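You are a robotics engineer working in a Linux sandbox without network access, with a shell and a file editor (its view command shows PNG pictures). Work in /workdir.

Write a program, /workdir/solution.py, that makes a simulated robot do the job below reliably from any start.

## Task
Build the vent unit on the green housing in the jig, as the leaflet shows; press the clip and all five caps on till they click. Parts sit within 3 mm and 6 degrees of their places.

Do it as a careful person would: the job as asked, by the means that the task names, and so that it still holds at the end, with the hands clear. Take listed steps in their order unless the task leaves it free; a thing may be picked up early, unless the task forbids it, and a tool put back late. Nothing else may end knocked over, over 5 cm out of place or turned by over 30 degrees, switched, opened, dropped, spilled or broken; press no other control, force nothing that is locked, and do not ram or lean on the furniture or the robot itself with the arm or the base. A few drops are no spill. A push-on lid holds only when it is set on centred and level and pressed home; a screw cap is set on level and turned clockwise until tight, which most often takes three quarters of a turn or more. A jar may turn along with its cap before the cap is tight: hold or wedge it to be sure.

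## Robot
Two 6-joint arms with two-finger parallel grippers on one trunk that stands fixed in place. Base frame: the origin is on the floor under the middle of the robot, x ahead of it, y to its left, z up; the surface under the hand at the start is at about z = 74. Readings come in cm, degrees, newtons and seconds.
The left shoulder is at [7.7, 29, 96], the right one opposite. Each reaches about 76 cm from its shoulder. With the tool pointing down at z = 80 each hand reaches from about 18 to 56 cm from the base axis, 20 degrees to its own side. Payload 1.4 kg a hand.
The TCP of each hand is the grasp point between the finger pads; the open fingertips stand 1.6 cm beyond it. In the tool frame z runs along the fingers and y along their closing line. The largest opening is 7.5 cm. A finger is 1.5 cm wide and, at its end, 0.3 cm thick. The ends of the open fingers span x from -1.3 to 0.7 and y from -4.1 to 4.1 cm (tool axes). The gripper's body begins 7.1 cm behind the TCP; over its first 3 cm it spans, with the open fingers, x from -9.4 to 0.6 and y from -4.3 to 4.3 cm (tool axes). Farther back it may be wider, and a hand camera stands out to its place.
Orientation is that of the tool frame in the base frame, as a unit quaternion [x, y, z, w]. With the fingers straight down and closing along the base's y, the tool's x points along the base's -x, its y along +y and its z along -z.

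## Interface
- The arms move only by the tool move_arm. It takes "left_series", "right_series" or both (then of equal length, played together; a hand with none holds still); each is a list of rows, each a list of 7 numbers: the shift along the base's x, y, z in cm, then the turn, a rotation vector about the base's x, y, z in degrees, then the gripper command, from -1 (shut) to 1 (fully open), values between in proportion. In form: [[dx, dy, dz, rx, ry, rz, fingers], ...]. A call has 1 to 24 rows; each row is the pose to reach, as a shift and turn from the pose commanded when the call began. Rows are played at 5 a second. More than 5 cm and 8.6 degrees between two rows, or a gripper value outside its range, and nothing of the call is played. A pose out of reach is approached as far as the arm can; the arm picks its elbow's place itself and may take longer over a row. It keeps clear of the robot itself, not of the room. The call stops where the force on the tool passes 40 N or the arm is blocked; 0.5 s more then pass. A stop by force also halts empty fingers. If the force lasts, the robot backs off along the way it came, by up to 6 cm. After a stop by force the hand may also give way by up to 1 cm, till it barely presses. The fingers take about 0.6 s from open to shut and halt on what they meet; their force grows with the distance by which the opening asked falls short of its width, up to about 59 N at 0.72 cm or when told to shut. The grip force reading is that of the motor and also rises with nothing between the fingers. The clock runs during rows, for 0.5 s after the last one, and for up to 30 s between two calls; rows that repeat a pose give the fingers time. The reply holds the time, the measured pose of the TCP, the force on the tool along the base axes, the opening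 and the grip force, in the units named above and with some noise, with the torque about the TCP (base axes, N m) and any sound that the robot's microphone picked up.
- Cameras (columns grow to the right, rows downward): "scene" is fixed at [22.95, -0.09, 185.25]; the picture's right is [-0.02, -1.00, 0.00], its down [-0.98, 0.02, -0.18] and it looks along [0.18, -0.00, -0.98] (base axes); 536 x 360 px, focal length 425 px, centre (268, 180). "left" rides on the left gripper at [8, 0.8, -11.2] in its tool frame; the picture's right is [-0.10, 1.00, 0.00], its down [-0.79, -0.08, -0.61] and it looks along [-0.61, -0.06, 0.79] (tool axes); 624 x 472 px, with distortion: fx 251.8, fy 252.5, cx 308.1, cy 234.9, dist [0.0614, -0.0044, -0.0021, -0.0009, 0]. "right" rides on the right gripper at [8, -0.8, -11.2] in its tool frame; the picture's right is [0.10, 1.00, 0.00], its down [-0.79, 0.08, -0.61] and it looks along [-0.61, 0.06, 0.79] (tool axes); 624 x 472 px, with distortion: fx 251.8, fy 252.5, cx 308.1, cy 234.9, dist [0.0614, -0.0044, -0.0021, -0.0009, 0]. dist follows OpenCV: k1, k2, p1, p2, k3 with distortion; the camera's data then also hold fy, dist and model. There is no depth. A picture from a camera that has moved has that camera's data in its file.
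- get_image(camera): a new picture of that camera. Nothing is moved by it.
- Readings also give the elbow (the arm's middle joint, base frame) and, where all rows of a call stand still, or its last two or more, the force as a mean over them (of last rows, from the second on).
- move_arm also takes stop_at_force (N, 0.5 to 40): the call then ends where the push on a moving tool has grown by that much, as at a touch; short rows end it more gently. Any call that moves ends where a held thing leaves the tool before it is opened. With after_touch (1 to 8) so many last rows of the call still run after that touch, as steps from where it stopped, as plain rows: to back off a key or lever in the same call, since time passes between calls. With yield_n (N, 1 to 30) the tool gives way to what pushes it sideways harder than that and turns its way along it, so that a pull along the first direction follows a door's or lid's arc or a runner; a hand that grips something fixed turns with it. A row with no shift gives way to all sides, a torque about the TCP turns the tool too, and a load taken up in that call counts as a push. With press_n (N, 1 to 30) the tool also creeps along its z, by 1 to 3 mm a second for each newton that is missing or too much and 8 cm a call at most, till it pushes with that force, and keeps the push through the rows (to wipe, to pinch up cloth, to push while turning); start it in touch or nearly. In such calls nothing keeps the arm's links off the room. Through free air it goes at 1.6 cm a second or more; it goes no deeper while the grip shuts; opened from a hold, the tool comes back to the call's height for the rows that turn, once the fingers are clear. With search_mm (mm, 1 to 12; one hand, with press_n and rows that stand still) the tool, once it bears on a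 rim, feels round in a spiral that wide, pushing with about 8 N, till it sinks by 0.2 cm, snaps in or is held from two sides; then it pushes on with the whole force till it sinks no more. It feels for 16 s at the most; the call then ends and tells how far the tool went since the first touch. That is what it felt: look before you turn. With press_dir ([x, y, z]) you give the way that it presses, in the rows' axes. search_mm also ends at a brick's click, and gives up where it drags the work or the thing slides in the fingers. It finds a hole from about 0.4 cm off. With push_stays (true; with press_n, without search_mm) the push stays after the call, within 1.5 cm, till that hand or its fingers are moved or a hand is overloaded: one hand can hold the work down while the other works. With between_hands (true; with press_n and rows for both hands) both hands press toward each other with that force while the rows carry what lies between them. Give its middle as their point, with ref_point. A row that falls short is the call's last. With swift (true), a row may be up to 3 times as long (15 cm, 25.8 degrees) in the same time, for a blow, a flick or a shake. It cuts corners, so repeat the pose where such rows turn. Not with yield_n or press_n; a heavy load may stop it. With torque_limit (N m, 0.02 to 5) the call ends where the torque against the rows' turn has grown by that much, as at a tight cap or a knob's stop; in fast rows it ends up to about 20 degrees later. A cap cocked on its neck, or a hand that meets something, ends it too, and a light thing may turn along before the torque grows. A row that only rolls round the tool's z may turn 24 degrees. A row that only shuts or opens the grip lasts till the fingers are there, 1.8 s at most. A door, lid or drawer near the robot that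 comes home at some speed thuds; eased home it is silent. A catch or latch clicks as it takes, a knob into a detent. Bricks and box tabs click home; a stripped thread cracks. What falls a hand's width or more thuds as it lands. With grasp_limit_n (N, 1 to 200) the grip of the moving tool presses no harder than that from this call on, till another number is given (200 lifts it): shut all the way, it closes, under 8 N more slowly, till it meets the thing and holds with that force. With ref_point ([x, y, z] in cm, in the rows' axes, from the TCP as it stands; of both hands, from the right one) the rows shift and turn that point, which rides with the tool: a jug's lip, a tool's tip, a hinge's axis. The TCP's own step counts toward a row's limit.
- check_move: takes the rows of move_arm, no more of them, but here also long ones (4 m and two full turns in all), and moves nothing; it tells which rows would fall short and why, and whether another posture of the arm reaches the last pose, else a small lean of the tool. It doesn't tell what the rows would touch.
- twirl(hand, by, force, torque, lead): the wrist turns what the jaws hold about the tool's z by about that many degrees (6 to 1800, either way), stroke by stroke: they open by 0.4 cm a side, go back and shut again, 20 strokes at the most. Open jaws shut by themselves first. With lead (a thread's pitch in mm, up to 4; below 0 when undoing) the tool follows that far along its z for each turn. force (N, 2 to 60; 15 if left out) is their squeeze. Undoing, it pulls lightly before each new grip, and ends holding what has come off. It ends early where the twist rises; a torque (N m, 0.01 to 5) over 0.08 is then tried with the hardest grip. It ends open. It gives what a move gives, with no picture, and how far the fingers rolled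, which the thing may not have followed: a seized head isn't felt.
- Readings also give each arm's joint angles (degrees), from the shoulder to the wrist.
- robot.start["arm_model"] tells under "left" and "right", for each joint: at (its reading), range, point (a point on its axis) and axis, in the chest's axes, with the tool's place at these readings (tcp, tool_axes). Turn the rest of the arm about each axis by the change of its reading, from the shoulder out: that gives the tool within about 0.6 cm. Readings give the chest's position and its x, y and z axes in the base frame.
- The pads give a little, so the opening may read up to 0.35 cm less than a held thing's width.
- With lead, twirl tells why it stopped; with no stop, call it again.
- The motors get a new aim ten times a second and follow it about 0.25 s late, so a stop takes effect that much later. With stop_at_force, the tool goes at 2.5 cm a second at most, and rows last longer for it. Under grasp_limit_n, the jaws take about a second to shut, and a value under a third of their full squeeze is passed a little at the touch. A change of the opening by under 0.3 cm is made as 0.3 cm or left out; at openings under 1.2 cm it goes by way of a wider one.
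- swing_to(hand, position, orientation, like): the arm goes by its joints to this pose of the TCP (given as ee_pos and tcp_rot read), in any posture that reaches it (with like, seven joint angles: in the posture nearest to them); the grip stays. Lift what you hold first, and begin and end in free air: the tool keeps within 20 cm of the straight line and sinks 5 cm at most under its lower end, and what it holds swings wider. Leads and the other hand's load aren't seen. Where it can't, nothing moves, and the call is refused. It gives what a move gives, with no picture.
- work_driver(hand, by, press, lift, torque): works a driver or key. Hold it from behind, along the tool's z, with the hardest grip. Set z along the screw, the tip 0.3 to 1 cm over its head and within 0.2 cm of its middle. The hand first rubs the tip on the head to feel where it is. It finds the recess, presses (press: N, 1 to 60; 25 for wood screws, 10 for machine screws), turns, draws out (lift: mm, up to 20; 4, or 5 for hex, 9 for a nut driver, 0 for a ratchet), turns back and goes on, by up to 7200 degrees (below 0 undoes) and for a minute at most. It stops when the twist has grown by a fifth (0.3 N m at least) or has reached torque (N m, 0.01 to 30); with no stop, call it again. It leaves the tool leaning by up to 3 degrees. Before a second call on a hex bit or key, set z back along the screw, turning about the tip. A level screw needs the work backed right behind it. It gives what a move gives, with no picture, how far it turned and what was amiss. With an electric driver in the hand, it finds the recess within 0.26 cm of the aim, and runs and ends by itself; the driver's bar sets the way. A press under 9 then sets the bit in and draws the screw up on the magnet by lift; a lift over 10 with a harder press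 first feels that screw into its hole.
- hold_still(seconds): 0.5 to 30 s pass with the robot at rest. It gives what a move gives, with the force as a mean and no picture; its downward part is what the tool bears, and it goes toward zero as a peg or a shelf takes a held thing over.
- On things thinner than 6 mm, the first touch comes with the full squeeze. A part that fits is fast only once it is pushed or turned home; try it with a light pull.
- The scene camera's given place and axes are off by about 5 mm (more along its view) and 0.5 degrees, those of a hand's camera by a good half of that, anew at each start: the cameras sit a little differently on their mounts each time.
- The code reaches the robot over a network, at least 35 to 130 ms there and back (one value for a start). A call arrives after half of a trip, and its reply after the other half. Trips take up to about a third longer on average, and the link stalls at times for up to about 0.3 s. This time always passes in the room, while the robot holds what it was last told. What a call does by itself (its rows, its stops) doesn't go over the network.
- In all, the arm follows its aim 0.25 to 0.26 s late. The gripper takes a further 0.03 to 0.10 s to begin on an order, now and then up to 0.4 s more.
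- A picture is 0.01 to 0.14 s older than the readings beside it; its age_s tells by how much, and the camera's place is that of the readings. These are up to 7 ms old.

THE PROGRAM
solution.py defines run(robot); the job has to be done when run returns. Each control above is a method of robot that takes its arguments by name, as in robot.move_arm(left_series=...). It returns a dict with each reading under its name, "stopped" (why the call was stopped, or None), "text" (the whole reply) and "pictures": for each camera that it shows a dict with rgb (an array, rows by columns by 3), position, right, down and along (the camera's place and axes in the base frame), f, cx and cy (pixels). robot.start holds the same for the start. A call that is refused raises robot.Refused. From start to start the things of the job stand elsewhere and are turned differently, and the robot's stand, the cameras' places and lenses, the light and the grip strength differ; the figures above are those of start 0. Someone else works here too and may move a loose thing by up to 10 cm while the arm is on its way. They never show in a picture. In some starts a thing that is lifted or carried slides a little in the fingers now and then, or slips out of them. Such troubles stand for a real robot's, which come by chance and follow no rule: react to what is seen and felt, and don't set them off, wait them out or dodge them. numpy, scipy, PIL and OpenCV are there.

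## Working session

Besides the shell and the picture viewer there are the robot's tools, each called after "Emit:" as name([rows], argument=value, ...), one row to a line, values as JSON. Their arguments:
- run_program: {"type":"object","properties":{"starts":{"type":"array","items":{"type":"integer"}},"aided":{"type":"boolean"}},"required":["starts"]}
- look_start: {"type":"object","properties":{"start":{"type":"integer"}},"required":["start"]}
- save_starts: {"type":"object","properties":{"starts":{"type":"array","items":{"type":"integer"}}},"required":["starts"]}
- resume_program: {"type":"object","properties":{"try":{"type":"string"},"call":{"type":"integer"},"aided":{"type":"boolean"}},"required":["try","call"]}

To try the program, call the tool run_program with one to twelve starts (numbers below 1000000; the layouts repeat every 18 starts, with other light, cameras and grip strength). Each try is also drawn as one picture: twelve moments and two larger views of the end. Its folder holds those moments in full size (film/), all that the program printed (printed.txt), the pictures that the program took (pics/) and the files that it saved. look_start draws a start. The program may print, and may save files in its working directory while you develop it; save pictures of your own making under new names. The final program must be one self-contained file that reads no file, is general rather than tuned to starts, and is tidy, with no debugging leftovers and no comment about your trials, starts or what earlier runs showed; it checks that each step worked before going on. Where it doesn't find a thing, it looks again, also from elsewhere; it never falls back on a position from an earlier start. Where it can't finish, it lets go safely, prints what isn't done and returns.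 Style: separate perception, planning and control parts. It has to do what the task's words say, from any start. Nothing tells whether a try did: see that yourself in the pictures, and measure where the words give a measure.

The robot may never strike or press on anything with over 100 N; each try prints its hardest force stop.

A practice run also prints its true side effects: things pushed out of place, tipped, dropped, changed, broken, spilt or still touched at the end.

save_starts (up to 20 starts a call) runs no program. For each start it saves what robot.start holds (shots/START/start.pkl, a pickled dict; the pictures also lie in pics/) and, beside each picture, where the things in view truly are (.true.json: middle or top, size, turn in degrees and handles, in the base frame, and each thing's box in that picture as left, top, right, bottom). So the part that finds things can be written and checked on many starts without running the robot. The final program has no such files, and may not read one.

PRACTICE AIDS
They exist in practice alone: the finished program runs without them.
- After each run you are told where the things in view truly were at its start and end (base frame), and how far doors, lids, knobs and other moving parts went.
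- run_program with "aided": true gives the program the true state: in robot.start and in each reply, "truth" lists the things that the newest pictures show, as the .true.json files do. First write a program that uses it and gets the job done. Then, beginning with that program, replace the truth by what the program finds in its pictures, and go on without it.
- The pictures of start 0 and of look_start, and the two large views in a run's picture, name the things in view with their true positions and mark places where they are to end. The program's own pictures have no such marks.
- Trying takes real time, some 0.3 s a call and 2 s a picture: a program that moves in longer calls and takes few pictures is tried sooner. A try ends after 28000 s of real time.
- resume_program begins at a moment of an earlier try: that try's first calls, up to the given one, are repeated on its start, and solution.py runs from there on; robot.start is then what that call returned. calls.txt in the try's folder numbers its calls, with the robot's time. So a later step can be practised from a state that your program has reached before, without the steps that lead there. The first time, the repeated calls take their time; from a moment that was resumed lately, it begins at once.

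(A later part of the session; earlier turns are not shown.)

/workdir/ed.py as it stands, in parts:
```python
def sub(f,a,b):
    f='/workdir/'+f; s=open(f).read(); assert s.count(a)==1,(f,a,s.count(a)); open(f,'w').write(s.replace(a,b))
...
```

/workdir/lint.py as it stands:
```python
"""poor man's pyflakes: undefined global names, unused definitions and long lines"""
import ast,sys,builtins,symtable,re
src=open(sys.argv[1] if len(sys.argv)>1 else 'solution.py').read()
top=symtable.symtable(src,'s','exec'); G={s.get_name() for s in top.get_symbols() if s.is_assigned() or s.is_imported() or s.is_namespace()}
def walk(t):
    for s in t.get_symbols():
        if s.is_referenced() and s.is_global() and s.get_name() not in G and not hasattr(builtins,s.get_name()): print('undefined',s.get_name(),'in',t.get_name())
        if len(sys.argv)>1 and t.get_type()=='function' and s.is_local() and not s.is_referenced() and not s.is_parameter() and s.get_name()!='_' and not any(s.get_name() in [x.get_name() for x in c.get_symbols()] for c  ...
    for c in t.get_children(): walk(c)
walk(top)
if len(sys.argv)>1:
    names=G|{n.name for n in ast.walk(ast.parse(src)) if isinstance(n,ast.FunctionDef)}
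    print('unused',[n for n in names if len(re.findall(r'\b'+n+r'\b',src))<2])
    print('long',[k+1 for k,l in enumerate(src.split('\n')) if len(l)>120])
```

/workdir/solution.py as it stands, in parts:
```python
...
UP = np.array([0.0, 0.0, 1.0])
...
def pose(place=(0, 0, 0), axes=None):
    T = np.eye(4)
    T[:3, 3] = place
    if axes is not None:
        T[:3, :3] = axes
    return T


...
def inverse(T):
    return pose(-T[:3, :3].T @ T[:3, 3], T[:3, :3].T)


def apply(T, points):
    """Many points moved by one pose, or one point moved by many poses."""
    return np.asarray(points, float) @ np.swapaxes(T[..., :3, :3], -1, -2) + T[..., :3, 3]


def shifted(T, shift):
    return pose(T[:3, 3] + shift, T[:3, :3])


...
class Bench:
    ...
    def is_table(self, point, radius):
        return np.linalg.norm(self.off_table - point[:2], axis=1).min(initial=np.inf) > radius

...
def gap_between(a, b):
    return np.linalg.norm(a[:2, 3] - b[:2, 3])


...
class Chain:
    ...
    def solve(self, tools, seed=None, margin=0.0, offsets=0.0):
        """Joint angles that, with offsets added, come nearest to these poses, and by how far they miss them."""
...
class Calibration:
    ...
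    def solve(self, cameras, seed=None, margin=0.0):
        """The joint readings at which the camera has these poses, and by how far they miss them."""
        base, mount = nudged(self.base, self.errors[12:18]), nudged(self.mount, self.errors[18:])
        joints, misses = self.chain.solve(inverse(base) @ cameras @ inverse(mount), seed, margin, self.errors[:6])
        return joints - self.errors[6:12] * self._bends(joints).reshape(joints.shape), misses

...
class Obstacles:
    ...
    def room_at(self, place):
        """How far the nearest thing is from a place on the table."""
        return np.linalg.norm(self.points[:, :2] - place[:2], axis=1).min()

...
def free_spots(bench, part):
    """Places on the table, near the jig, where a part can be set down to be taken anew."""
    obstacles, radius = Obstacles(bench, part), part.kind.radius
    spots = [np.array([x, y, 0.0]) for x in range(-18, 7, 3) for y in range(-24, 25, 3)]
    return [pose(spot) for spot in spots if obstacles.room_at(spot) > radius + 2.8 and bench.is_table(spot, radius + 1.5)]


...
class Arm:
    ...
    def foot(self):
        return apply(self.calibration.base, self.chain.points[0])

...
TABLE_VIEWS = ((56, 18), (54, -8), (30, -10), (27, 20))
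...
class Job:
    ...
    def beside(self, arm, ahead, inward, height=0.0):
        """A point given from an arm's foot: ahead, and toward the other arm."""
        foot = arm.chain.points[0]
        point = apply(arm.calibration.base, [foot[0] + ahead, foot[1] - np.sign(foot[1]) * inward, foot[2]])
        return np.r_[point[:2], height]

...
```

```bash
cd /workdir && cat src/d_kinematics.py src/e_plan.py
```

```text
# ======================================================================================
# Planning: the arms' kinematics and their calibration
# ======================================================================================

# An elbow is kept bent by this much: near a straight one the force readings run wild.
LEAST_BEND = 17.0
TRUNK_CORNER = np.array([16.7, 49.0, 86.2])
HAND_CORNERS = np.vstack([block.corners for block in hand_shape(WIDEST).blocks + [CAMERA_BODY]])


class Chain:
    """An arm's joints as the robot describes them.  Works on rows of joint angles."""

    def __init__(self, start, side):
        model = start["arm_model"][side]
        ranges = np.array(model["range"], float)
        self.used = np.flatnonzero(ranges[:, 1] > ranges[:, 0])
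        self.limits, self.home = ranges[self.used].T, np.array(model["at"])[self.used]
        chest = pose(start["chest position"], np.array(start["chest axes"]).T)
        self.points = apply(chest, np.array(model["point"])[self.used])
        self.axes = unit(np.array(model["axis"])[self.used] @ chest[:3, :3].T)
        self.end = chest @ pose(model["tcp"], Rotation.from_matrix(np.array(model["tool_axes"]).T).as_matrix())
        self.cross = np.cross(np.eye(3), self.axes[:, None])
        upper, fore = np.diff(self.points[1:4], axis=0)
        self.straight = self.home[2] - np.degrees(np.arctan2(np.cross(upper, fore) @ self.axes[2], upper @ fore))

    def links(self, joints):
        """The tool's poses, and the points and axes of the joints."""
        angles = np.radians(np.reshape(joints, (-1, 6)) - self.home)[..., None, None]
        turns = np.eye(3) + np.sin(angles) * self.cross + (1 - np.cos(angles)) * (self.cross @ self.cross)
        steps = np.tile(np.eye(4), turns.shape[:2] + (1, 1))
        steps[..., :3, :3], steps[..., :3, 3] = turns, self.points - (turns @ self.points[..., None])[..., 0]
        for k in range(1, 6):
            steps[:, k] = steps[:, k - 1] @ steps[:, k]
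        points = (steps[..., :3, :3] @ self.points[..., None])[..., 0] + steps[..., :3, 3]
        return steps[:, 5] @ self.end, points, (steps[..., :3, :3] @ self.axes[..., None])[..., 0]

    def forward(self, joints):
        return self.links(joints)[0].reshape(np.shape(joints)[:-1] + (4, 4))

    def refine(self, joints, tool):
        """Coarse readings of the joints, made to agree with the reading of the tool's pose."""
        now, points, axes = (rows[0] for rows in self.links(joints))
        J = np.hstack([np.radians(np.cross(axes, now[:3, 3] - points)), axes])
        error = np.r_[(tool - now)[:3, 3], turn_of(tool @ inverse(now))]
        return joints + J @ np.linalg.solve(J.T @ J + np.diag([0.03] * 3 + [1.5] * 3), error)

    def solve(self, tools, seed=None, margin=0.0, offsets=0.0):
        """Joint angles that, with offsets added, come nearest to these poses, and by how far they miss them."""
        goals = np.reshape(tools, (-1, 4, 4))
        joints = np.tile(self.home if seed is None else seed, (len(goals), 1))
        if seed is None:
            wrist, aim = self.points[4] - self.points[0], apply(goals @ inverse(self.end), self.points[4]) - self.points[0]
            joints[:, 0] += self.axes[0, 2] * wrap(heading_of(aim) - heading_of(wrist))
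        low, high = self.limits + [[margin], [-margin]]
        low[2] = max(low[2], self.straight + LEAST_BEND)
        misses, busy = np.zeros(len(goals)), np.arange(len(goals))
        for _ in range(30):
            now, points, axes = self.links(joints[busy] + offsets)
            twist = Rotation.from_matrix(goals[busy, :3, :3] @ now[:, :3, :3].transpose(0, 2, 1)).as_rotvec()
            error = np.hstack([goals[busy, :3, 3] - now[:, :3, 3], 20 * twist])
            misses[busy] = np.linalg.norm(error, axis=1)
            J = np.concatenate([np.cross(axes, now[:, None, :3, 3] - points), 20 * axes], 2)
            damping = (0.01 + 0.3 * np.minimum(misses[busy], 10))[:, None, None] * np.eye(6)
            for _ in range(2):
                step = np.degrees(np.linalg.solve(J @ J.transpose(0, 2, 1) + damping, J @ error[..., None]))[..., 0]
                at_limit = np.where(step < 0, joints[busy] <= low, joints[busy] >= high)
                if not at_limit.any():
                    break
                J[at_limit] = 0
            step *= 20 / np.maximum(np.abs(step).max(1, keepdims=True), 20)
            moved = np.clip(joints[busy] + step, low, high)
            going = np.abs(moved - joints[busy]).max(1) > 2e-3
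            joints[busy], busy = moved, busy[going]
            if not len(busy):
                break
        return joints.reshape(np.shape(tools)[:-2] + (6,)), misses.reshape(np.shape(tools)[:-2])

    def bend(self, joints):
        return joints[..., 2] - self.straight

    def slack(self, joints):
        """About how many degrees these joint angles keep from their limits and from the trunk."""
        room = np.minimum(joints - self.limits[0], self.limits[1] - joints).min(-1)
        tools = self.forward(joints)[..., :3, :]
        gap = (np.abs(tools[..., :3] @ HAND_CORNERS.T + tools[..., 3:]) - TRUNK_CORNER[:, None]).max(-2).min(-1)
        return np.minimum(room, 3 * gap)


class Calibration:
    """Where a hand's camera truly is, in the jig's axes, at given joint readings; learnt from views of the jig."""

    # Spreads of the joints' offsets, of their sag, of the base's pose and of the camera's mount.
    SPREAD = np.r_[0.7, 1, 1, 3.5, 3, 3.5, 0.01, 0.7, 0.7, 0.7, 0.5, 0.2,
                   3, 3, 1, 0.2, 0.2, 2.5, 0.35, 0.35, 0.35, 0.35, 0.35, 0.35]
    SCATTER = np.square([0.06, 0.06, 0.06, 0.12, 0.12, 0.12])
    LEVERS = np.array([50, 50, 30, 15, 15, 5])

    def __init__(self, chain, base, mount):
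        self.chain, self.base, self.mount = chain, base, mount
        self.errors = np.zeros(len(self.SPREAD))
        self.joints, self.cameras, self.weights = [], [], []

    def _bends(self, joints):
        tools, points, axes = self.chain.links(joints)
        weight = apply(tools, [-3.5, 0, -11])[:, None]
        return (np.cross(weight - points, -UP) * axes).sum(-1) / self.LEVERS

    def _cameras(self, joints, bends, errors):
        tools = self.chain.forward(joints + errors[:6] + errors[6:12] * bends)
        return nudged(self.base, errors[12:18]) @ tools @ nudged(self.mount, errors[18:])

    def camera(self, joints):
        return self._cameras(joints, self._bends(joints)[0], self.errors)

    def solve(self, cameras, seed=None, margin=0.0):
        """The joint readings at which the camera has these poses, and by how far they miss them."""
        base, mount = nudged(self.base, self.errors[12:18]), nudged(self.mount, self.errors[18:])
        joints, misses = self.chain.solve(inverse(base) @ cameras @ inverse(mount), seed, margin, self.errors[:6])
        return joints - self.errors[6:12] * self._bends(joints).reshape(joints.shape), misses

    def learn(self, joints, camera, information):
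        self.joints.append(joints)
        self.cameras.append(inverse(camera))
        covariance = np.linalg.inv(information) + np.diag(self.SCATTER)
        self.weights.append(np.linalg.cholesky(np.linalg.inv(covariance)).T)
        joints, backs, weights = np.array(self.joints), np.array(self.cameras), np.array(self.weights)
        bends = self._bends(joints)

        def misses(x):
            D = backs @ self._cameras(joints, bends, x)
            steps = np.hstack([D[:, :3, 3], Rotation.from_matrix(D[:, :3, :3]).as_rotvec(degrees=True)])
            return (weights @ steps[..., None]).ravel()

        for scale in (30, 4) if len(joints) < 8 else (4,):
            self.errors = robust_fit(misses, scale ** 2, self.errors, information_of(*self.SPREAD), scale, 2)[0]


# ======================================================================================
# Planning: grasps, views and ways
# ======================================================================================

LEANS = (-14, 0, 7, 14, 21, 27, 32, 37, 42, 46, 50, 53)
TRAVEL = 8.0
MARGIN = 2.5
DRAG_OPENING, DRAG_LENGTH = 4.0, 4.5

# The move of a part to a place; seat is None where that place is on the table.
Transfer = namedtuple("Transfer", "cost part arm grasp place seat")
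# A fingertip's touch on a part, as the tool's pose about the part's place, and the pull that follows.
Drag = namedtuple("Drag", "cost part arm touch tip pull")
cost_of = attrgetter("cost")


def hand_axes(yaw, lean):
    """The tool's axes when it points down, leant by so much toward a heading."""
    return turn([0, 0, yaw]) @ turn([0, -lean, 0]) @ np.diag([-1.0, 1.0, -1.0])


def grasp_of(kind, yaw, lean, along=0.0):
    """The tool's pose in the axes of the part that it holds."""
    axes = hand_axes(0, lean)
    pad = axes @ [0.6 * np.sin(np.radians(lean)) - 0.05, 0, TIP]
    lowest = min(axes[2] @ [x, 0, TIP] for x in FINGER_SECTIONS[0][1:3])
    return flat_pose([0, 0, 0], yaw) @ pose([along - pad[0], 0, kind.tips - lowest], axes)


@lru_cache(maxsize=None)
def grasps_of(kind):
    """A row of grasps, all round the part, for each way of holding it; and what speaks against each row."""
    yaws, alongs = ((0, 180), (0, -1.5, -3)) if kind is FILTER else (range(0, 360, 10), (0,))
    ways = list(itertools.product(LEANS, alongs))
    grasps = np.array([[grasp_of(kind, yaw, lean, along) for yaw in yaws] for lean, along in ways])
    return grasps, np.array([(lean / 18) ** 2 + (along / 3) ** 2 for lean, along in ways])


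@lru_cache(maxsize=None)
def hand_bounds(opening):
    """The planes that bound each piece of a hand, with room round its body and its camera, and all its corners."""
    blocks = hand_shape(opening).blocks + [CAMERA_BODY]
    planes = np.array([np.resize(b.planes, (8, 4)) - [0, 0, 0, 0.5 * (b.stuff == ANY)] for b in blocks], np.float32)
    return planes, np.vstack([b.corners for b in blocks])


class Obstacles:
    """Points on the things that a hand must not meet.  Walls are known only roughly, and are given more room."""

    def __init__(self, bench, without=None):
        self.things = bench.things(without)
        points = np.vstack([apply(T, shape.rows[:, :3]) for shape, T in self.things])
        points = points[np.unique((points / 0.35).round(), axis=0, return_index=True)[1]]
        points = points[points[:, 2] > 0.1]
        self.points = np.vstack([points, bench.walls]).astype(np.float32)
        self.room = np.r_[np.zeros(len(points)), np.full(len(bench.walls), 2.0)]

    def room_at(self, place):
        """How far the nearest thing is from a place on the table."""
        return np.linalg.norm(self.points[:, :2] - place[:2], axis=1).min()

    def tops(self, points):
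        """The height of what is under, or over, each of these points."""
        eye = 1000 * UP
        rays = unit(np.reshape(points, (-1, 3)) - eye)
        return np.maximum(eye[2] + cast(self.things, eye, rays)[0] * rays[:, 2], 0).reshape(np.shape(points)[:-1])

    def clearance(self, tool, opening):
        """How far a hand stays from all things, and its camera from the table."""
        planes, _ = hand_bounds(opening)
        points = apply(inverse(tool), self.points).astype(np.float32)
        near = np.all((points > [-14, -11, -24]) & (points < [14, 11, 5]), axis=1)
        gaps = (planes[..., :3] @ points[near].T + planes[..., 3:]).max(1)
        gaps = np.maximum(gaps - self.room[near], gaps / 4)
        return min(gaps.min(initial=3.0), apply(tool, CAMERA_BODY.corners)[:, 2].min() - 0.1)


def fingertips(opening):
    _, front, back, inner, outer = FINGER_SECTIONS[0]
    return np.array([(x, side * (opening / 2 + y), TIP) for x in (front + 0.1, back - 0.1) for side in (-1, 1)
                     for y in (inner, outer + 0.1)])


def effort(arm, tools, obstacles, opening, spare_bend=0.5):
    """How awkward each of these poses is for an arm; infinite where it can't have them with some bend to spare."""
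    flat = tools.reshape(-1, 4, 4)
    costs = np.full(len(flat), np.inf)
    outward = heading_of(flat[:, :3, 3] - arm.foot())
    twist = wrap(heading_of(-flat[:, :3, 0]) - outward)
    tips = fingertips(opening) @ flat[:, :3, :3].transpose(0, 2, 1) + flat[:, None, :3, 3]
    tried = np.flatnonzero((np.abs(twist) < 112) & (tips[..., 2] > obstacles.tops(tips)).all(1))
    joints, misses = arm.solve(np.array([flat[tried], flat[tried] + pose(5 * UP) - np.eye(4)]), margin=MARGIN)
    slack, bends = arm.chain.slack(joints).min(0), arm.chain.bend(joints).min(0)
    for k, miss, room, bend in zip(tried, misses.max(0), slack, bends):
        spare = bend - LEAST_BEND
        gap = obstacles.clearance(flat[k], opening) if miss < 0.05 and room > 1.5 and spare > spare_bend else 0
        if gap > 0.1:
            costs[k] = 4 / room + 6 / spare + (30 / bend) ** 2 + 0.5 / min(gap, 1.5) + (twist[k] / 70) ** 2
    return costs.reshape(tools.shape[:-2])


def open_for(kind):
    """How wide the fingers are when they come to a part, and when they leave it."""
    return kind.width + 2.0, kind.width + 0.9


def pick_efforts(arm, kind, place, obstacles, spare_bend):
    return effort(arm, place @ grasps_of(kind)[0], obstacles, open_for(kind)[0], spare_bend)


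def put_efforts(arm, kind, place, obstacles):
    return effort(arm, place @ grasps_of(kind)[0], obstacles, open_for(kind)[1])


def best_transfer(part, arm, picks, puts, target, seat=None):
    """The best grasp for taking a part and setting it on a target, turned in any way that looks the same."""
    grasps, drawbacks = grasps_of(part.kind)
    count = grasps.shape[1]
    steps = range(0, count, max(count * part.kind.period // 360, 1))
    costs = np.array([picks + np.roll(puts, -step, 1) for step in steps]) + drawbacks[:, None]
    step, way, yaw = np.unravel_index(costs.argmin(), costs.shape)
    place = target @ flat_pose([0, 0, 0], steps[step] * 360 / count)
    return Transfer(costs.min(), part, arm, grasps[way, yaw], place, seat)


def approaches_to(seat):
    """Poses at which a part can be let go for a seat, and what speaks against each.

    A damper slides the last bit down its pin.  A filter may go in tilted, and then drops into its slot.
    """
    if seat.kind is DAMPER:
        return [(seat.pose, 0.0), (shifted(seat.pose, 0.5 * UP), 1.0), (shifted(seat.pose, UP), 1.5)]
    if seat.kind is not FILTER:
        return [(seat.pose, 0.0)]
    options = [(seat.pose, 0.0)]
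    for tilt in (6, 10, 14, 18, 22, 26):
        sine, cosine = np.sin(np.radians(tilt)), np.cos(np.radians(tilt))
        depth = min((SLOT_WIDTH * cosine - FILTER.width * (1 - sine ** 2 / 2)) / sine, 1.6)
        options.append((seat.pose @ pose((seat.entry - FLOOR - depth) * UP, turn([tilt, 0, 0])), 1 + (tilt / 8) ** 2))
    return options


def spiral(radius, twist):
    """Small moves of a part round its place, by which it finds its pins."""
    shares = np.r_[0, np.linspace(0.4, 1, 19), 0.8, 0.5, 0.25, 0]
    angles = np.radians(60) * np.arange(len(shares))
    return [flat_pose(share * radius * np.array([np.cos(angle), np.sin(angle), 0]), share * twist * np.sin(0.7 * angle))
            for share, angle in zip(shares, angles)]


def slot_strokes(end):
    """Moves of a filter whose one end (1 or -1) is dipped into its slot.

    That end is wiggled in and drawn to the slot's back, where the other end fits; then the filter is levelled.
    """
    moves = []
    for k in range(44):
        along = np.interp(k, (15, 28, 39, 43), (-0.25, 0.9, 0.9, 0))
        dip = np.interp(k, (31, 39), (4, 0))
        across = np.interp(k, (0, 14, 18, 39, 43), (0.25, 0.5, 0.35, 0.35, 0)) * np.sin(k * np.pi / 4)
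        twist = np.interp(k, (15, 20, 39, 43), (0, 2, 2, 0)) * np.sin(k * np.pi / 3)
        moves.append(pose([end * along, across, 0], turn([0, end * dip, twist])))
    return moves


def searches_for(kind, toward_camera):
    """How a part is first held over its place, and the moves by which it then finds its way in."""
    if kind is FILTER:
        near, far = (slot_strokes(end * np.sign(toward_camera[0])) for end in (1, -1))
        return near[0], [near, far, spiral(0.7, 1.5)]
    return np.eye(4), [spiral(radius, 1.5 * bool(kind.period)) for radius in (0.45, 0.7)]


def swung(tool, shift):
    """The tool turned about the wrist, so that the fingertips move aside by about this much."""
    axes = turn(np.degrees(np.cross(tool[:3, 2], shift) / 20)) @ tool[:3, :3]
    return pose(apply(tool, -20 * UP), axes) @ pose(20 * UP)


def free_spots(bench, part):
    """Places on the table, near the jig, where a part can be set down to be taken anew."""
    obstacles, radius = Obstacles(bench, part), part.kind.radius
    spots = [np.array([x, y, 0.0]) for x in range(-18, 7, 3) for y in range(-24, 25, 3)]
    return [pose(spot) for spot in spots if obstacles.room_at(spot) > radius + 2.8 and bench.is_table(spot, radius + 1.5)]


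def plan_transfer(arms, bench, seat, spare_bend):
    """The next move for a seat: a part goes to it, or else to a spot from where that is easier; None if none can."""
    kind, parts = seat.kind, bench.loose_of(seat.kind)
    around = {part: Obstacles(bench, part) for part in parts}
    picks = {part: {arm: pick_efforts(arm, kind, part.pose, around[part], spare_bend) for arm in arms}
             for part in parts}
    puts = [(arm, put_efforts(arm, kind, target, around[parts[0]]) + drawback, target)
            for arm in arms for target, drawback in approaches_to(seat)]

    def to_seat(part, picks):
        return min((best_transfer(part, arm, picks[arm], *put, seat) for arm, *put in puts), key=cost_of)

    best = min((to_seat(part, picks[part]) for part in parts), key=cost_of)
    limit = best.cost - 1.5
    if best.cost > 5.5 and kind is not FILTER:
        part = min(parts, key=lambda part: min(costs.min() for costs in picks[part].values()))
        spots = sorted(free_spots(bench, part), key=lambda spot: sum(gap_between(spot, pose(a.foot())) ** 2 for a in arms))
        for spot in spots[:18:3]:
            there = {arm: pick_efforts(arm, kind, spot, around[part], spare_bend) for arm in arms}
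            first = min((best_transfer(part, arm, picks[part][arm], there[arm], spot) for arm in arms), key=cost_of)
            cost = 0.3 * first.cost + to_seat(part, there).cost
            if cost < limit:
                best, limit = first, cost
    return best if np.isfinite(best.cost) else None


def plan_drag(arms, bench, part):
    """How a part beyond any grasp is drawn nearer; None if it can't be.

    A hand reaches farther when it lies on its side.  Its lower fingertip is laid on the part's far edge.
    """
    kind, obstacles, options = part.kind, Obstacles(bench, part), []
    for arm, lean, side in itertools.product(arms, range(56, 76, 3), (-1, 1)):
        outward = flat_pose([0, 0, 0], heading_of(part.pose[:3, 3] - arm.foot()))
        tip = np.array([0, side * (DRAG_OPENING / 2 + FINGER_SECTIONS[0][4]), TIP])
        axes = hand_axes(0, lean) @ turn([0, 0, -90 * side])
        touch = outward @ pose([kind.width / 2, 0, kind.height], axes) @ pose(-tip)
        tool = shifted(touch, part.pose[:3, 3])
        pull = -DRAG_LENGTH * outward[:3, 0]
        way = np.array([shifted(tool, share * pull) for share in (0, 0.5, 1)])
        cost = effort(arm, way, obstacles, DRAG_OPENING).max() + lean / 4
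        room = min(obstacles.room_at(part.pose[:3, 3] + share * pull) for share in (0.5, 1)) - kind.radius
        if kind is not FILTER and np.isfinite(cost) and room > 0.3 and lowest_point(tool, DRAG_OPENING) > 0.3:
            options.append(Drag(cost, part, arm, touch, tip, pull))
    return min(options, key=cost_of, default=None)


def plan_move(arms, bench, seat):
    """The next move for a seat.  A part is rather drawn nearer than taken at the very end of an arm's reach."""
    return (plan_transfer(arms, bench, seat, 8) or plan_drag(arms, bench, bench.loose_of(seat.kind)[0])
            or plan_transfer(arms, bench, seat, 0.5))


def plan_view(arm, obstacles, point, distance, lean, twist=0.0):
    """Joint angles at which a hand's camera has a point in plain view under its fingers; None if there are none."""
    outward = heading_of(point - arm.foot())
    sight = unit([-0.3, 0, 1])
    options = itertools.product((0, 8, -8, 16, -16, 24, 32), (0, 4, 8), (twist, twist / 2, 0))
    for more_lean, farther, yaw in sorted(options, key=lambda o: abs(o[0]) + o[1] + abs(o[2] - twist)):
        axes = hand_axes(outward + yaw, lean + more_lean)
        tool = pose(point - axes @ ((distance + farther) * sight + arm.mount[:3, 3]), axes)
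        joints, miss = arm.solve(tool, margin=2 * MARGIN)
        reached = miss < 0.05 and arm.chain.slack(joints) > MARGIN and arm.chain.bend(joints) > LEAST_BEND + 5
        if reached and lowest_point(tool, arm.opening) > TRAVEL and obstacles.clearance(tool, WIDEST) > 1.5:
            return joints
    return None


def lowest_point(tool, opening, load=None):
    """The height of the lowest point of a hand and of the part that it holds, whose pose is in the tool's axes."""
    points = hand_bounds(round(opening, 1))[1]
    if load is not None:
        points = np.vstack([points, apply(load.pose, load.kind.shape.rows[::3, :3])])
    return apply(tool, points)[:, 2].min()


def straight_way(arm, start, tool):
    """Joint angles along a straight line from where these joint angles hold the tool to another pose."""
    begin = arm.tool_at(start)
    step = step_between(begin, tool)
    count = int(np.linalg.norm(step[:3]) + np.linalg.norm(step[3:]) / 3) + 1
    return arm.solve(np.array([nudged(begin, step * k / count) for k in range(1, count + 1)]), start, 0.6)[0]


def plan_way(arm, obstacles, goal, load=None):
    """Joint angles that lead up, across over everything, and down to the goal's joint angles."""
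    ways = []
    for higher, back in ((0, 0), (2, 0), (2, 6), (6, 12), (12, 12)):
        ends = []
        for joints in (arm.joints, goal):
            tool = arm.tool_at(joints)
            rise = max(TRAVEL + higher - lowest_point(tool, arm.opening, load), 0)
            ends.append(np.vstack([joints, straight_way(arm, joints, shifted(tool, rise * UP))]))
        across = np.linspace(ends[0][-1], ends[1][-1], 13)[1:-1]
        tools = np.array([arm.tool_at(joints) for joints in across])
        for tool, share in zip(tools, np.sin(np.linspace(0, np.pi, 13)[1:-1])):
            tool[:3, 3] += back * share * unit((arm.foot() - tool[:3, 3]) * [1, 1, 0])
            tool[2, 3] += max(TRAVEL + higher - lowest_point(tool, arm.opening, load), 0)
        across = np.array([arm.solve(tool, seed, MARGIN)[0] for tool, seed in zip(tools, across)])
        gap = min(obstacles.clearance(arm.tool_at(joints), round(arm.opening, 1)) for joints in across)
        ways.append((gap, np.vstack([ends[0], across, ends[1][::-1]])))
        if gap > 0.5:
            break
    return max(ways, key=lambda way: way[0])[1]


def timed(chain, way, pace):
    """Rows of joint angles along a way, evenly spaced, that set off and arrive gently."""
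    tools = chain.forward(way)
    turns = Rotation.from_matrix(tools[1:, :3, :3] @ tools[:-1, :3, :3].transpose(0, 2, 1)).magnitude()
    lengths = np.max([np.abs(np.diff(way, axis=0)[:, :3]).max(1) / 4.5, np.abs(np.diff(way, axis=0)).max(1) / 7,
                      np.linalg.norm(np.diff(tools[:, :3, 3], axis=0), axis=1) / 3.8, np.degrees(turns) / 7], 0)
    marks = np.r_[0, np.cumsum(lengths + 1e-6)] / pace
    for count in itertools.count(1):
        speeds = np.minimum(1, np.minimum(np.arange(count) + 1, count - np.arange(count)) / 3)
        if speeds.sum() >= marks[-1]:
            break
    at = np.cumsum(speeds) / speeds.sum() * marks[-1]
    return np.stack([np.interp(at, marks, angles) for angles in way.T], 1)
```

```bash
cd /workdir && cat mk.py build.py devlog.py x_job.py x_jam.py ed.py sm.py; ls
```

```text
"""mk.py [RUN SEAT [LAST]] : dev build, optionally resuming"""
import sys,build,pickle,glob,base64,zlib
build.lib(); state='';last=99
if len(sys.argv)>2:
    run=sorted(glob.glob(f'/workdir/runs/{sys.argv[1]}*'))[0]; S=pickle.load(open(run+'/log.pkl','rb'))['states'][int(sys.argv[2])]
    state=base64.b64encode(zlib.compress(pickle.dumps(S))).decode(); print('resume',run.split('/')[-1],'call',S['call'])
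    if len(sys.argv)>3: last=int(sys.argv[3])
elif len(sys.argv)==2: last=int(sys.argv[1])
open('solution.py','w').write(build.text()+'\n\n'+open('devlog.py').read()+f'\nSTATE={state!r}\nLAST={last}\n'+open('x_job.py').read())
import glob,sys,re
def source(): return ''.join(open(f).read() for f in sorted(glob.glob('/workdir/src/*.py')))
def text(): return ''.join(l for l in source().splitlines(True) if not l.rstrip().endswith('#final'))
def final():
    t=''.join(re.sub(r'\s+#final$','',l.rstrip('\n'))+'\n' for l in source().splitlines(True) if not l.rstrip().endswith('#dev'))
    t=re.sub(r'\n{4,}','\n\n\n',t); t=re.sub(r'\n\n\n(?= )','\n\n',t)
    return t.rstrip()+'\n'
def lib(): open('/workdir/lib.py','w').write(text()+'\ndef note(*a): pass\n')
if __name__=='__main__':
    lib()
    if sys.argv[1:]==['final']: open('/workdir/solution.py','w').write(final())
import pickle, time, base64, zlib, traceback, os
np.set_printoptions(precision=2, suppress=True, linewidth=170)
DEV = dict(views=[], moves=[], fits=[], notes=[], states={}, n=0, calls=0, t=0)
def note(*a):
    t=' '.join(('%.2f'%x if isinstance(x,float) else str(x)) for x in a); DEV['notes'].append('[c%d p%d t%.0f] '%(DEV['calls'],DEV['n'],DEV['t'])+t)
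class Proxy:
    def __init__(s, robot): s._r = robot; s.start = robot.start; s.Refused = robot.Refused
    def __getattr__(s, name):
        f = getattr(s._r, name)
        def call(**k):
            DEV['calls'] += 1
            try: r = f(**k)
            except s.Refused as e: note('REFUSED', name, e); raise
            DEV['t'] = r.get('t', DEV['t'])
            if 'truth' in r and r['truth']: DEV['truth'] = r['truth']
            if name != 'get_image':
                extra = [l for l in r['text'].split('\n') if not l.startswith(('t:','left_','right_','chest','left joints','right joints')) and 'stops so far' not in l]
                if extra: note('    reply', name, ' | '.join(extra)[:330])
            return r
        return call
_look = Arm.look
def look(self):
    v = _look(self); DEV['n'] += 1; v.picture.n = DEV['n']
    DEV['views'].append(dict(n=DEV['n'], side=self.side, png=cv2.imencode('.png', v.picture.rgb.astype(np.uint8))[1], lens=v.picture.lens.__dict__, given=v.picture.given,
        camera=v.camera, anchored=v.camera, joints=self.joints, opening=self.opening, mount=self.mount, load=self.load and (self.load.kind.name, self.load.pose), taken=self.load and self.load.taken, call=DEV['calls'], bench=bench_state(), truth=DEV.get('truth')))
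    return v
Arm.look = look
_learn = Arm.learn
def learn(self, camera, information):
    _learn(self, camera, information); DEV['views'][-1]['anchored'] = camera
Arm.learn = learn
def bench_state():
    b = DEV['job'].bench
    return dict(loose=[(p.kind.name,p.pose) for p in b.loose], fitted=[(p.kind.name,p.pose) for p in b.fitted], rack=b.rack)
_play = Arm.play
def play(self, rows, **o):
    before = self.joints, self.aim; r = _play(self, rows, **o)
    DEV['moves'].append(dict(call=DEV['calls'], side=self.side, rows=np.array(rows), before=before, joints=self.joints, options=o, grip=self.grip, tool=self.tool(), reply={k:v for k,v in r.items() if k!='pictures'}))
    return r
Arm.play = play
_fit = fit_edges
def fit_edges(picture, pivot, things, others, prior, reach, start=np.zeros(6)):
    f = _fit(picture, pivot, things, others, prior, reach, start); e = f.edges
    if hasattr(picture,'n'):
        name = 'jig' if things[0][0] is JIG else ([k.name for k in KINDS if k.shape is things[0][0]]+['other'])[0]
        DEV['fits'].append(dict(n=picture.n, name=name, support=f.support, step=step_between(pivot,f.pose), uv=picture.lens.project(e.points).astype(np.float32), w=e.weights.astype(np.float32), miss=e.misses(np.eye(4)).astype(np.float32) if len(e.points) else [], pose=f.pose))
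    return f
_init = Job.__init__
def init(self, robot):
    DEV['job'] = self; _init(self, robot)
Job.__init__ = init
_fill = Job.fill
def fill(self, seat):
    k = [s is seat for s in SEATS].index(True); plain = lambda o, *no: {a: (list(b) if isinstance(b, list) else b) for a, b in o.__dict__.items() if a not in no}
    DEV['states'][k] = dict(call=DEV['calls'], seat=k, bench=bench_state(), rest=plain(self.bench, 'loose', 'fitted'), active=self.active.side,
        arms=[(plain(a, 'robot', 'chain', 'calibration', 'first_picture'), plain(a.chain), plain(a.calibration, 'chain')) for a in self.arms])
    note('=== seat', k); return _fill(self, seat)
Job.fill = fill
def restored(robot, S):
    def make(cls, d): o = cls.__new__(cls); o.__dict__.update(d); return o
    KN = {k.name: k for k in KINDS}; job = make(Job, dict(robot=robot, bench=Bench(), arms=[])); job.bench.__dict__.update(S['rest']); DEV['job'] = job
    job.bench.loose, job.bench.fitted = ([Part(KN[n], T) for n, T in S['bench'][w]] for w in ('loose', 'fitted'))
    for a, c, k in S['arms']:
        arm = make(Arm, dict(dict(clicked=False, drag=.5), **a)); arm.robot = robot; arm.chain = make(Chain, c); arm.calibration = make(Calibration, k); arm.calibration.chain = arm.chain; job.arms.append(arm)
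    job.active = [a for a in job.arms if a.side == S['active']][0]; DEV['calls'] = S['call']
    return job
def dump(robot):
    job = DEV['job']
    DEV['start'] = {k:v for k,v in robot.start.items() if k!='pictures'}
    DEV['cal'] = {a.side:(a.calibration.base,a.calibration.errors,a.mount) for a in job.arms}
    DEV['walls'] = job.bench.walls; DEV['off'] = job.bench.off_table; DEV['bench']=bench_state(); DEV.pop('job')
    pickle.dump(DEV, open('log.pkl','wb')); open('notes.txt','w').write('\n'.join(DEV['notes'])+'\n')
def run(robot):
    robot=Proxy(robot)
    try:
        if STATE:
            S=pickle.loads(zlib.decompress(base64.b64decode(STATE))); job=restored(robot,S); first=S['seat']
        else:
            job=Job(robot); job.survey(); first=0
            note('missing',[k.name for k in job.bench.missing()])
        for seat in SEATS[first:LAST+1]: job.fill(seat)
        print('DONE')
    except Exception:
        traceback.print_exc(); note(traceback.format_exc())
    try: job.withdraw()
    except Exception: traceback.print_exc()
    note('cpu %.0f'%time.process_time())
    dump(robot)

PITCH={3:6,4:-7,5:-7,6:7}
_fl=find_load
def find_load(view,mount,load,bench):
    f=_fl(view,mount,load,bench)
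    return f._replace(pose=nudged(load.hinge,np.array([0.05,0,-0.08,0,PITCH[len(bench.fitted)],0])))
def sub(f,a,b):
    f='/workdir/'+f; s=open(f).read(); assert s.count(a)==1,(f,a,s.count(a)); open(f,'w').write(s.replace(a,b))
def cut(f,a,b,new):
    f='/workdir/'+f; s=open(f).read(); i=s.index(a); j=s.index(b,i) if b else len(s); open(f,'w').write(s[:i]+new+s[j:])
A,B,V,W,K,P,C,J=['src/'+n+'.py' for n in('a_geom','b_shapes','c_vision','c_wfind','d_kinematics','e_plan','f_control','g_job')]
"""sm.py RUN : per seat summary (gates g, stirs s, presses p, troubles)"""
import sys,glob,re
for a in sys.argv[1:]:
  for d in sorted(glob.glob(f'runs/{a}*')):
    try: t=open(d+'/notes.txt').read()
    except FileNotFoundError: print(d,'no notes'); continue
    o=[];tr=[]
    for part in t.split('=== seat ')[1:]:
        k=int(part.split()[0]); g,s,p=(part.count(w) for w in('  gate ','  stir ','  press '))
        o.append('%d:%s%s%s'%(k,'g%d'%g if g!=1 else '','s%d'%s if s else '','p%d'%p if p>1 else ''))
        tr+=['   seat %d %s'%(k,l[:170]) for l in part.split('\n') if 'TROUBLE' in l or 'REFUSED' in l or 'Stuck' in l and 'raise' not in l or 'stopped' in l or 'out of reach' in l or re.search('heard: (?!snap)',l)]
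    print(d[5:],' '.join(x for x in o if not x.endswith(':')),'| snaps',t.count('heard: snap'),'|',t.split('\n')[0][-40:] if 'missing' in t.split('\n')[0] else [l[-50:] for l in t.split('\n') if 'missing' in l]); print(*tr,sep='\n',end='\n' if tr else '')
ba.py
ba0.py
bp.py
build.py
cal.pkl
cams.pkl
col.py
col2.py
devlog.py
dv.py
e1.py
e2.py
e3.py
e4.py
ed.py
em.py
em2.py
em3.py
exlib.py
ff.py
fr.py
hs.py
kin.py
lib.py
lint.py
mk.py
mont.py
obs.pkl
old
pics
runs
rv.py
shots
sm.py
solution.py
src
src_bak1
src_bak2
start0
t1.py
t10.py
t11.py
t12.py
t13.py
t14.py
t15.py
t16.py
t17.py
t18.py
t19.py
t2.py
t20.py
t21.py
t22.py
t23.py
t24.py
t25.py
t26.py
t27.py
t28.py
t29.py
t3.py
t30.py
t31.py
t32.py
t33.py
t4.py
t40.py
t41.py
t42.py
t43.py
t5.py
t6.py
t7.py
t8.py
t9.py
v
x_bend.py
x_body.py
x_cam.py
x_dip.py
x_fric.py
x_fric2.py
x_jam.py
x_job.py
x_survey.py
x_tr.py
```

```bash
cd /workdir && cp -r src src_bak3 && python3 build.py final && python3 lint.py solution.py | grep -v "unused local"; awk 'length>120{print FILENAME": "FNR": "$0}' solution.py
```

```text
unused []
long [997, 1266, 1285, 1561, 1730]
solution.py: 997:             wrist, aim = self.points[4] - self.points[0], apply(goals @ inverse(self.end), self.points[4]) - self.points[0]
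solution.py: 1266:     return [pose(spot) for spot in spots if obstacles.room_at(spot) > radius + 2.8 and bench.is_table(spot, radius + 1.5)]
solution.py: 1285:         spots = sorted(free_spots(bench, part), key=lambda spot: sum(gap_between(spot, pose(a.foot())) ** 2 for a in arms))
solution.py: 1561:             return self.solve(np.array([shifted(T, (height - apply(T, point)[2]) * UP) for T in tools]), self.joints, 0.3)[0]
solution.py: 1730:         return [(arm, self.beside(arm, ahead, inward), distance, 25 if ahead > 40 else 0) for ahead, inward in TABLE_VIEWS]
```

View /workdir/v/m.png

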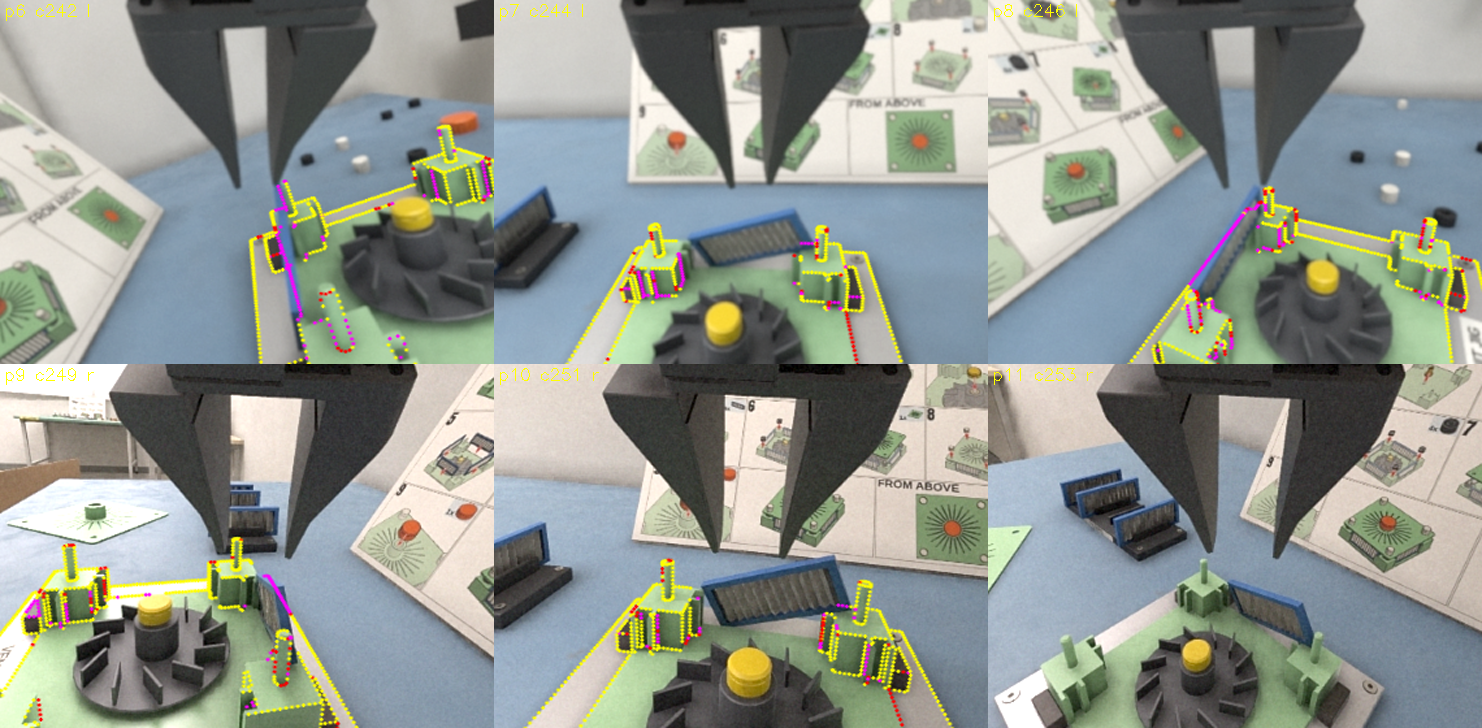

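```bash
cd /workdir && cat > e5.py <<'EOF'
from ed import *
sub(K,"""            wrist, aim = self.points[4] - self.points[0], apply(goals @ inverse(self.end), self.points[4]) - self.points[0]
""","""            wrist = self.points[4] - self.points[0]
            aim = apply(goals @ inverse(self.end), self.points[4]) - self.points[0]
""")
sub(P,"""    return [pose(spot) for spot in spots if obstacles.room_at(spot) > radius + 2.8 and bench.is_table(spot, radius + 1.5)]
""","""    return [pose(spot) for spot in spots
            if obstacles.room_at(spot) > radius + 2.8 and bench.is_table(spot, radius + 1.5)]
""")
sub(P,"""        spots = sorted(free_spots(bench, part), key=lambda spot: sum(gap_between(spot, pose(a.foot())) ** 2 for a in arms))
""","""        feet = [pose(arm.foot()) for arm in arms]
        spots = sorted(free_spots(bench, part), key=lambda spot: sum(gap_between(spot, foot) ** 2 for foot in feet))
""")
sub(C,"""            return self.solve(np.array([shifted(T, (height - apply(T, point)[2]) * UP) for T in tools]), self.joints, 0.3)[0]
""","""            tools = np.array([shifted(T, (height - apply(T, point)[2]) * UP) for T in tools])
            return self.solve(tools, self.joints, 0.3)[0]
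""")
sub(J,"""        return [(arm, self.beside(arm, ahead, inward), distance, 25 if ahead > 40 else 0) for ahead, inward in TABLE_VIEWS]
""","""        return [(arm, self.beside(arm, ahead, inward), distance, 25 if ahead > 40 else 0)
                for ahead, inward in TABLE_VIEWS]
""")
EOF
python3 e5.py && python3 build.py final && python3 lint.py solution.py | grep -v "unused local"; wc -l solution.py; python3 -c "import solution"
```

```text
unused []
long []
1995 solution.py
```

Emit:
run_program(starts=[101,102,103])

```text
start 101: the program ran to its end; ended at 1123 s after 852 calls; force stops 0; side effects: none; picture: runs/033_start101/film.png
truly, at the start (base frame, cm): brass bush middle [40.8, -8.7, 75.2], turned -141.0 degrees; fan wheel middle [67.9, -14.2, 75.1], turned 59.0 degrees; pleated filter middle [60.8, 38.0, 76.9], turned 0.0 degrees; rubber damper middle [58.5, -36.5, 74.6], turned 135.0 degrees; pleated filter middle [60.8, 33.5, 76.9], turned 0.0 degrees; rubber damper middle [48.7, -11.2, 74.6], turned -27.0 degrees; pleated filter middle [60.8, 29.0, 76.9], turned 0.0 degrees; rubber damper middle [45.4, -21.9, 74.6], turned 30.0 degrees; pleated filter middle [60.8, 24.5, 76.9], turned 0.0 degrees; rubber damper middle [51.5, -7.1, 74.6], turned -25.0 degrees; slotted vent cover middle [44.4, 38.5, 75.0], turned -116.0 degrees; spindle clip middle [34.0, -12.1, 74.5], turned 39.0 degrees; corner cap middle [36.7, 17.2, 74.7], turned -149.0 degrees; corner cap middle [68.8, -32.9, 74.7], turned -27.0 degrees; corner cap middle [50.3, -33.9, 74.7], turned -134.0 degrees; corner cap middle [34.1, -5.8, 74.7], turned -125.0 degrees
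truly, at the end (base frame, cm): fan wheel middle [51.9, 5.2, 76.6], turned 89.0 degrees; pleated filter middle [45.5, 5.2, 76.9], turned -90.0 degrees; rubber damper middle [46.2, -0.4, 78.2], turned -165.0 degrees; pleated filter middle [51.9, -1.2, 76.9], turned 0.0 degrees; rubber damper middle [57.5, 10.8, 78.2], turned -25.0 degrees; rubber damper middle [57.4, -0.4, 78.2], turned 46.0 degrees; pleated filter middle [51.8, 11.6, 76.9], turned 0.0 degrees; rubber damper middle [46.2, 10.9, 78.2], turned 35.0 degrees; slotted vent cover middle [51.9, 5.3, 79.8], turned 180.0 degrees; corner cap middle [57.5, 10.8, 79.8], turned -138.0 degrees; corner cap middle [46.3, 10.8, 79.8], turned 44.0 degrees; corner cap middle [46.3, -0.4, 79.8], turned -113.0 degrees; corner cap middle [57.5, -0.4, 79.8], turned -95.0 degrees; dust cap middle [51.9, 5.3, 80.6], turned -3.0 degrees
The vent unit is built; the clip and all five caps clicked.

start 102: the program ran to its end; ended at 1075 s after 782 calls; force stops 0; side effects: none; picture: runs/033_start102/film.png
truly, at the start (base frame, cm): brass bush middle [36.6, -11.9, 75.2], turned 109.0 degrees; fan wheel middle [57.6, -21.4, 75.1], turned 63.0 degrees; pleated filter middle [60.8, 33.0, 76.9], turned 0.0 degrees; rubber damper middle [35.6, -3.3, 74.6], turned 33.0 degrees; pleated filter middle [60.8, 28.5, 76.9], turned 0.0 degrees; rubber damper middle [47.4, -17.2, 74.6], turned 106.0 degrees; pleated filter middle [60.8, 24.0, 76.9], turned 0.0 degrees; rubber damper middle [48.2, -48.3, 74.6], turned 57.0 degrees; pleated filter middle [60.8, 19.5, 76.9], turned 0.0 degrees; rubber damper middle [47.6, -29.8, 74.6], turned 100.0 degrees; slotted vent cover middle [44.5, 21.0, 75.0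], turned -154.0 degrees; spindle clip middle [65.1, 11.4, 74.5], turned 82.0 degrees; corner cap middle [34.3, -29.3, 74.7], turned -145.0 degrees; corner cap middle [40.0, 3.3, 74.7], turned -74.0 degrees; corner cap middle [58.6, -33.6, 74.7], turned -48.0 degrees; corner cap middle [41.5, -22.8, 74.7], turned -97.0 degrees
truly, at the end (base frame, cm): fan wheel middle [51.9, 0.2, 76.6], turned 82.0 degrees; pleated filter middle [51.8, 6.6, 76.9], turned 0.0 degrees; rubber damper middle [57.4, 5.9, 78.2], turned 40.0 degrees; rubber damper middle [46.3, -5.3, 78.2], turned 60.0 degrees; pleated filter middle [51.9, -6.1, 76.9], turned 0.0 degrees; rubber damper middle [46.2, 5.8, 78.2], turned 106.0 degrees; pleated filter middle [45.5, 0.2, 76.9], turned -90.0 degrees; slotted vent cover middle [51.9, 0.2, 79.8], turned -180.0 degrees; spindle clip middle [51.8, 0.3, 78.2], turned 21.0 degrees; corner cap middle [46.3, -5.4, 79.8], turned -114.0 degrees; corner cap middle [57.4, 5.9, 79.8], turned -94.0 degrees; corner cap middle [46.2, 5.8, 79.8], turned 11.0 degrees; corner cap middle [57.5, -5.3, 79.8], turned -87.0 degrees; dust cap middle [51.9, 0.2, 80.6], turned -69.0 degrees
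Beginning this step anew: the fingers have missed the brass bush
The vent unit is built; the clip and all five caps clicked.

start 103: the program ran to its end; ended at 990 s after 776 calls; force stops 0; side effects: none; picture: runs/033_start103/film.png
truly, at the start (base frame, cm): brass bush middle [35.6, -44.9, 75.2], turned 8.0 degrees; fan wheel middle [64.2, -22.5, 75.1], turned -137.0 degrees; pleated filter middle [60.8, 33.0, 76.9], turned 0.0 degrees; rubber damper middle [44.9, -42.9, 74.6], turned -152.0 degrees; pleated filter middle [60.8, 28.5, 76.9], turned 0.0 degrees; rubber damper middle [43.9, -19.0, 74.6], turned -175.0 degrees; pleated filter middle [60.8, 24.0, 76.9], turned 0.0 degrees; rubber damper middle [52.8, -27.6, 74.6], turned 144.0 degrees; pleated filter middle [60.8, 19.5, 76.9], turned 0.0 degrees; rubber damper middle [46.4, -14.3, 74.6], turned 140.0 degrees; slotted vent cover middle [44.4, 24.3, 75.0], turned -149.0 degrees; spindle clip middle [59.9, 13.1, 74.5], turned -3.0 degrees; corner cap middle [37.8, -10.6, 74.7], turned -14.0 degrees; corner cap middle [42.0, -29.5, 74.7], turned -155.0 degrees; corner cap middle [36.3, 4.1, 74.7], turned -76.0 degrees; corner cap middle [40.7, -23.9, 74.7], turned 61.0 degrees
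truly, at the end (base frame, cm): fan wheel middle [51.8, 0.3, 76.6], turned -117.0 degrees; pleated filter middle [51.9, -6.1, 76.9], turned 0.0 degrees; rubber damper middle [46.2, -5.4, 78.2], turned -152.0 degrees; pleated filter middle [51.8, 6.6, 76.9], turned 0.0 degrees; rubber damper middle [46.2, 5.8, 78.2], turned 174.0 degrees; pleated filter middle [45.5, 0.3, 76.9], turned -90.0 degrees; rubber damper middle [57.3, 5.9, 78.2], turned 167.0 degrees; slotted vent cover middle [51.8, 0.2, 79.8], turned -180.0 degrees; corner cap middle [46.2, 5.8, 79.8], turned 26.0 degrees; corner cap middle [57.4, -5.3, 79.8], turned -136.0 degrees; corner cap middle [57.4, 5.9, 79.8], turned -54.0 degrees; corner cap middle [46.2, -5.4, 79.8], turned 80.0 degrees; dust cap middle [51.8, 0.2, 80.6], turned 37.0 degrees
Beginning this step anew: the fingers have missed the rubber damper
The vent unit is built; the clip and all five caps clicked.
```

```bash
cd /workdir && cp solution.py banked1.py && ls runs/033_start102 runs/033_start102/film | head -40
```

```text
runs/033_start102:
calls.txt
film
film.png
pics
printed.txt
solution.py

runs/033_start102/film:
00_0s.png
01_41s.png
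02_105s.png
03_133s.png
04_188s.png
05_260s.png
06_358s.png
07_491s.png
08_677s.png
09_790s.png
10_924s.png
11_1075s.png
```

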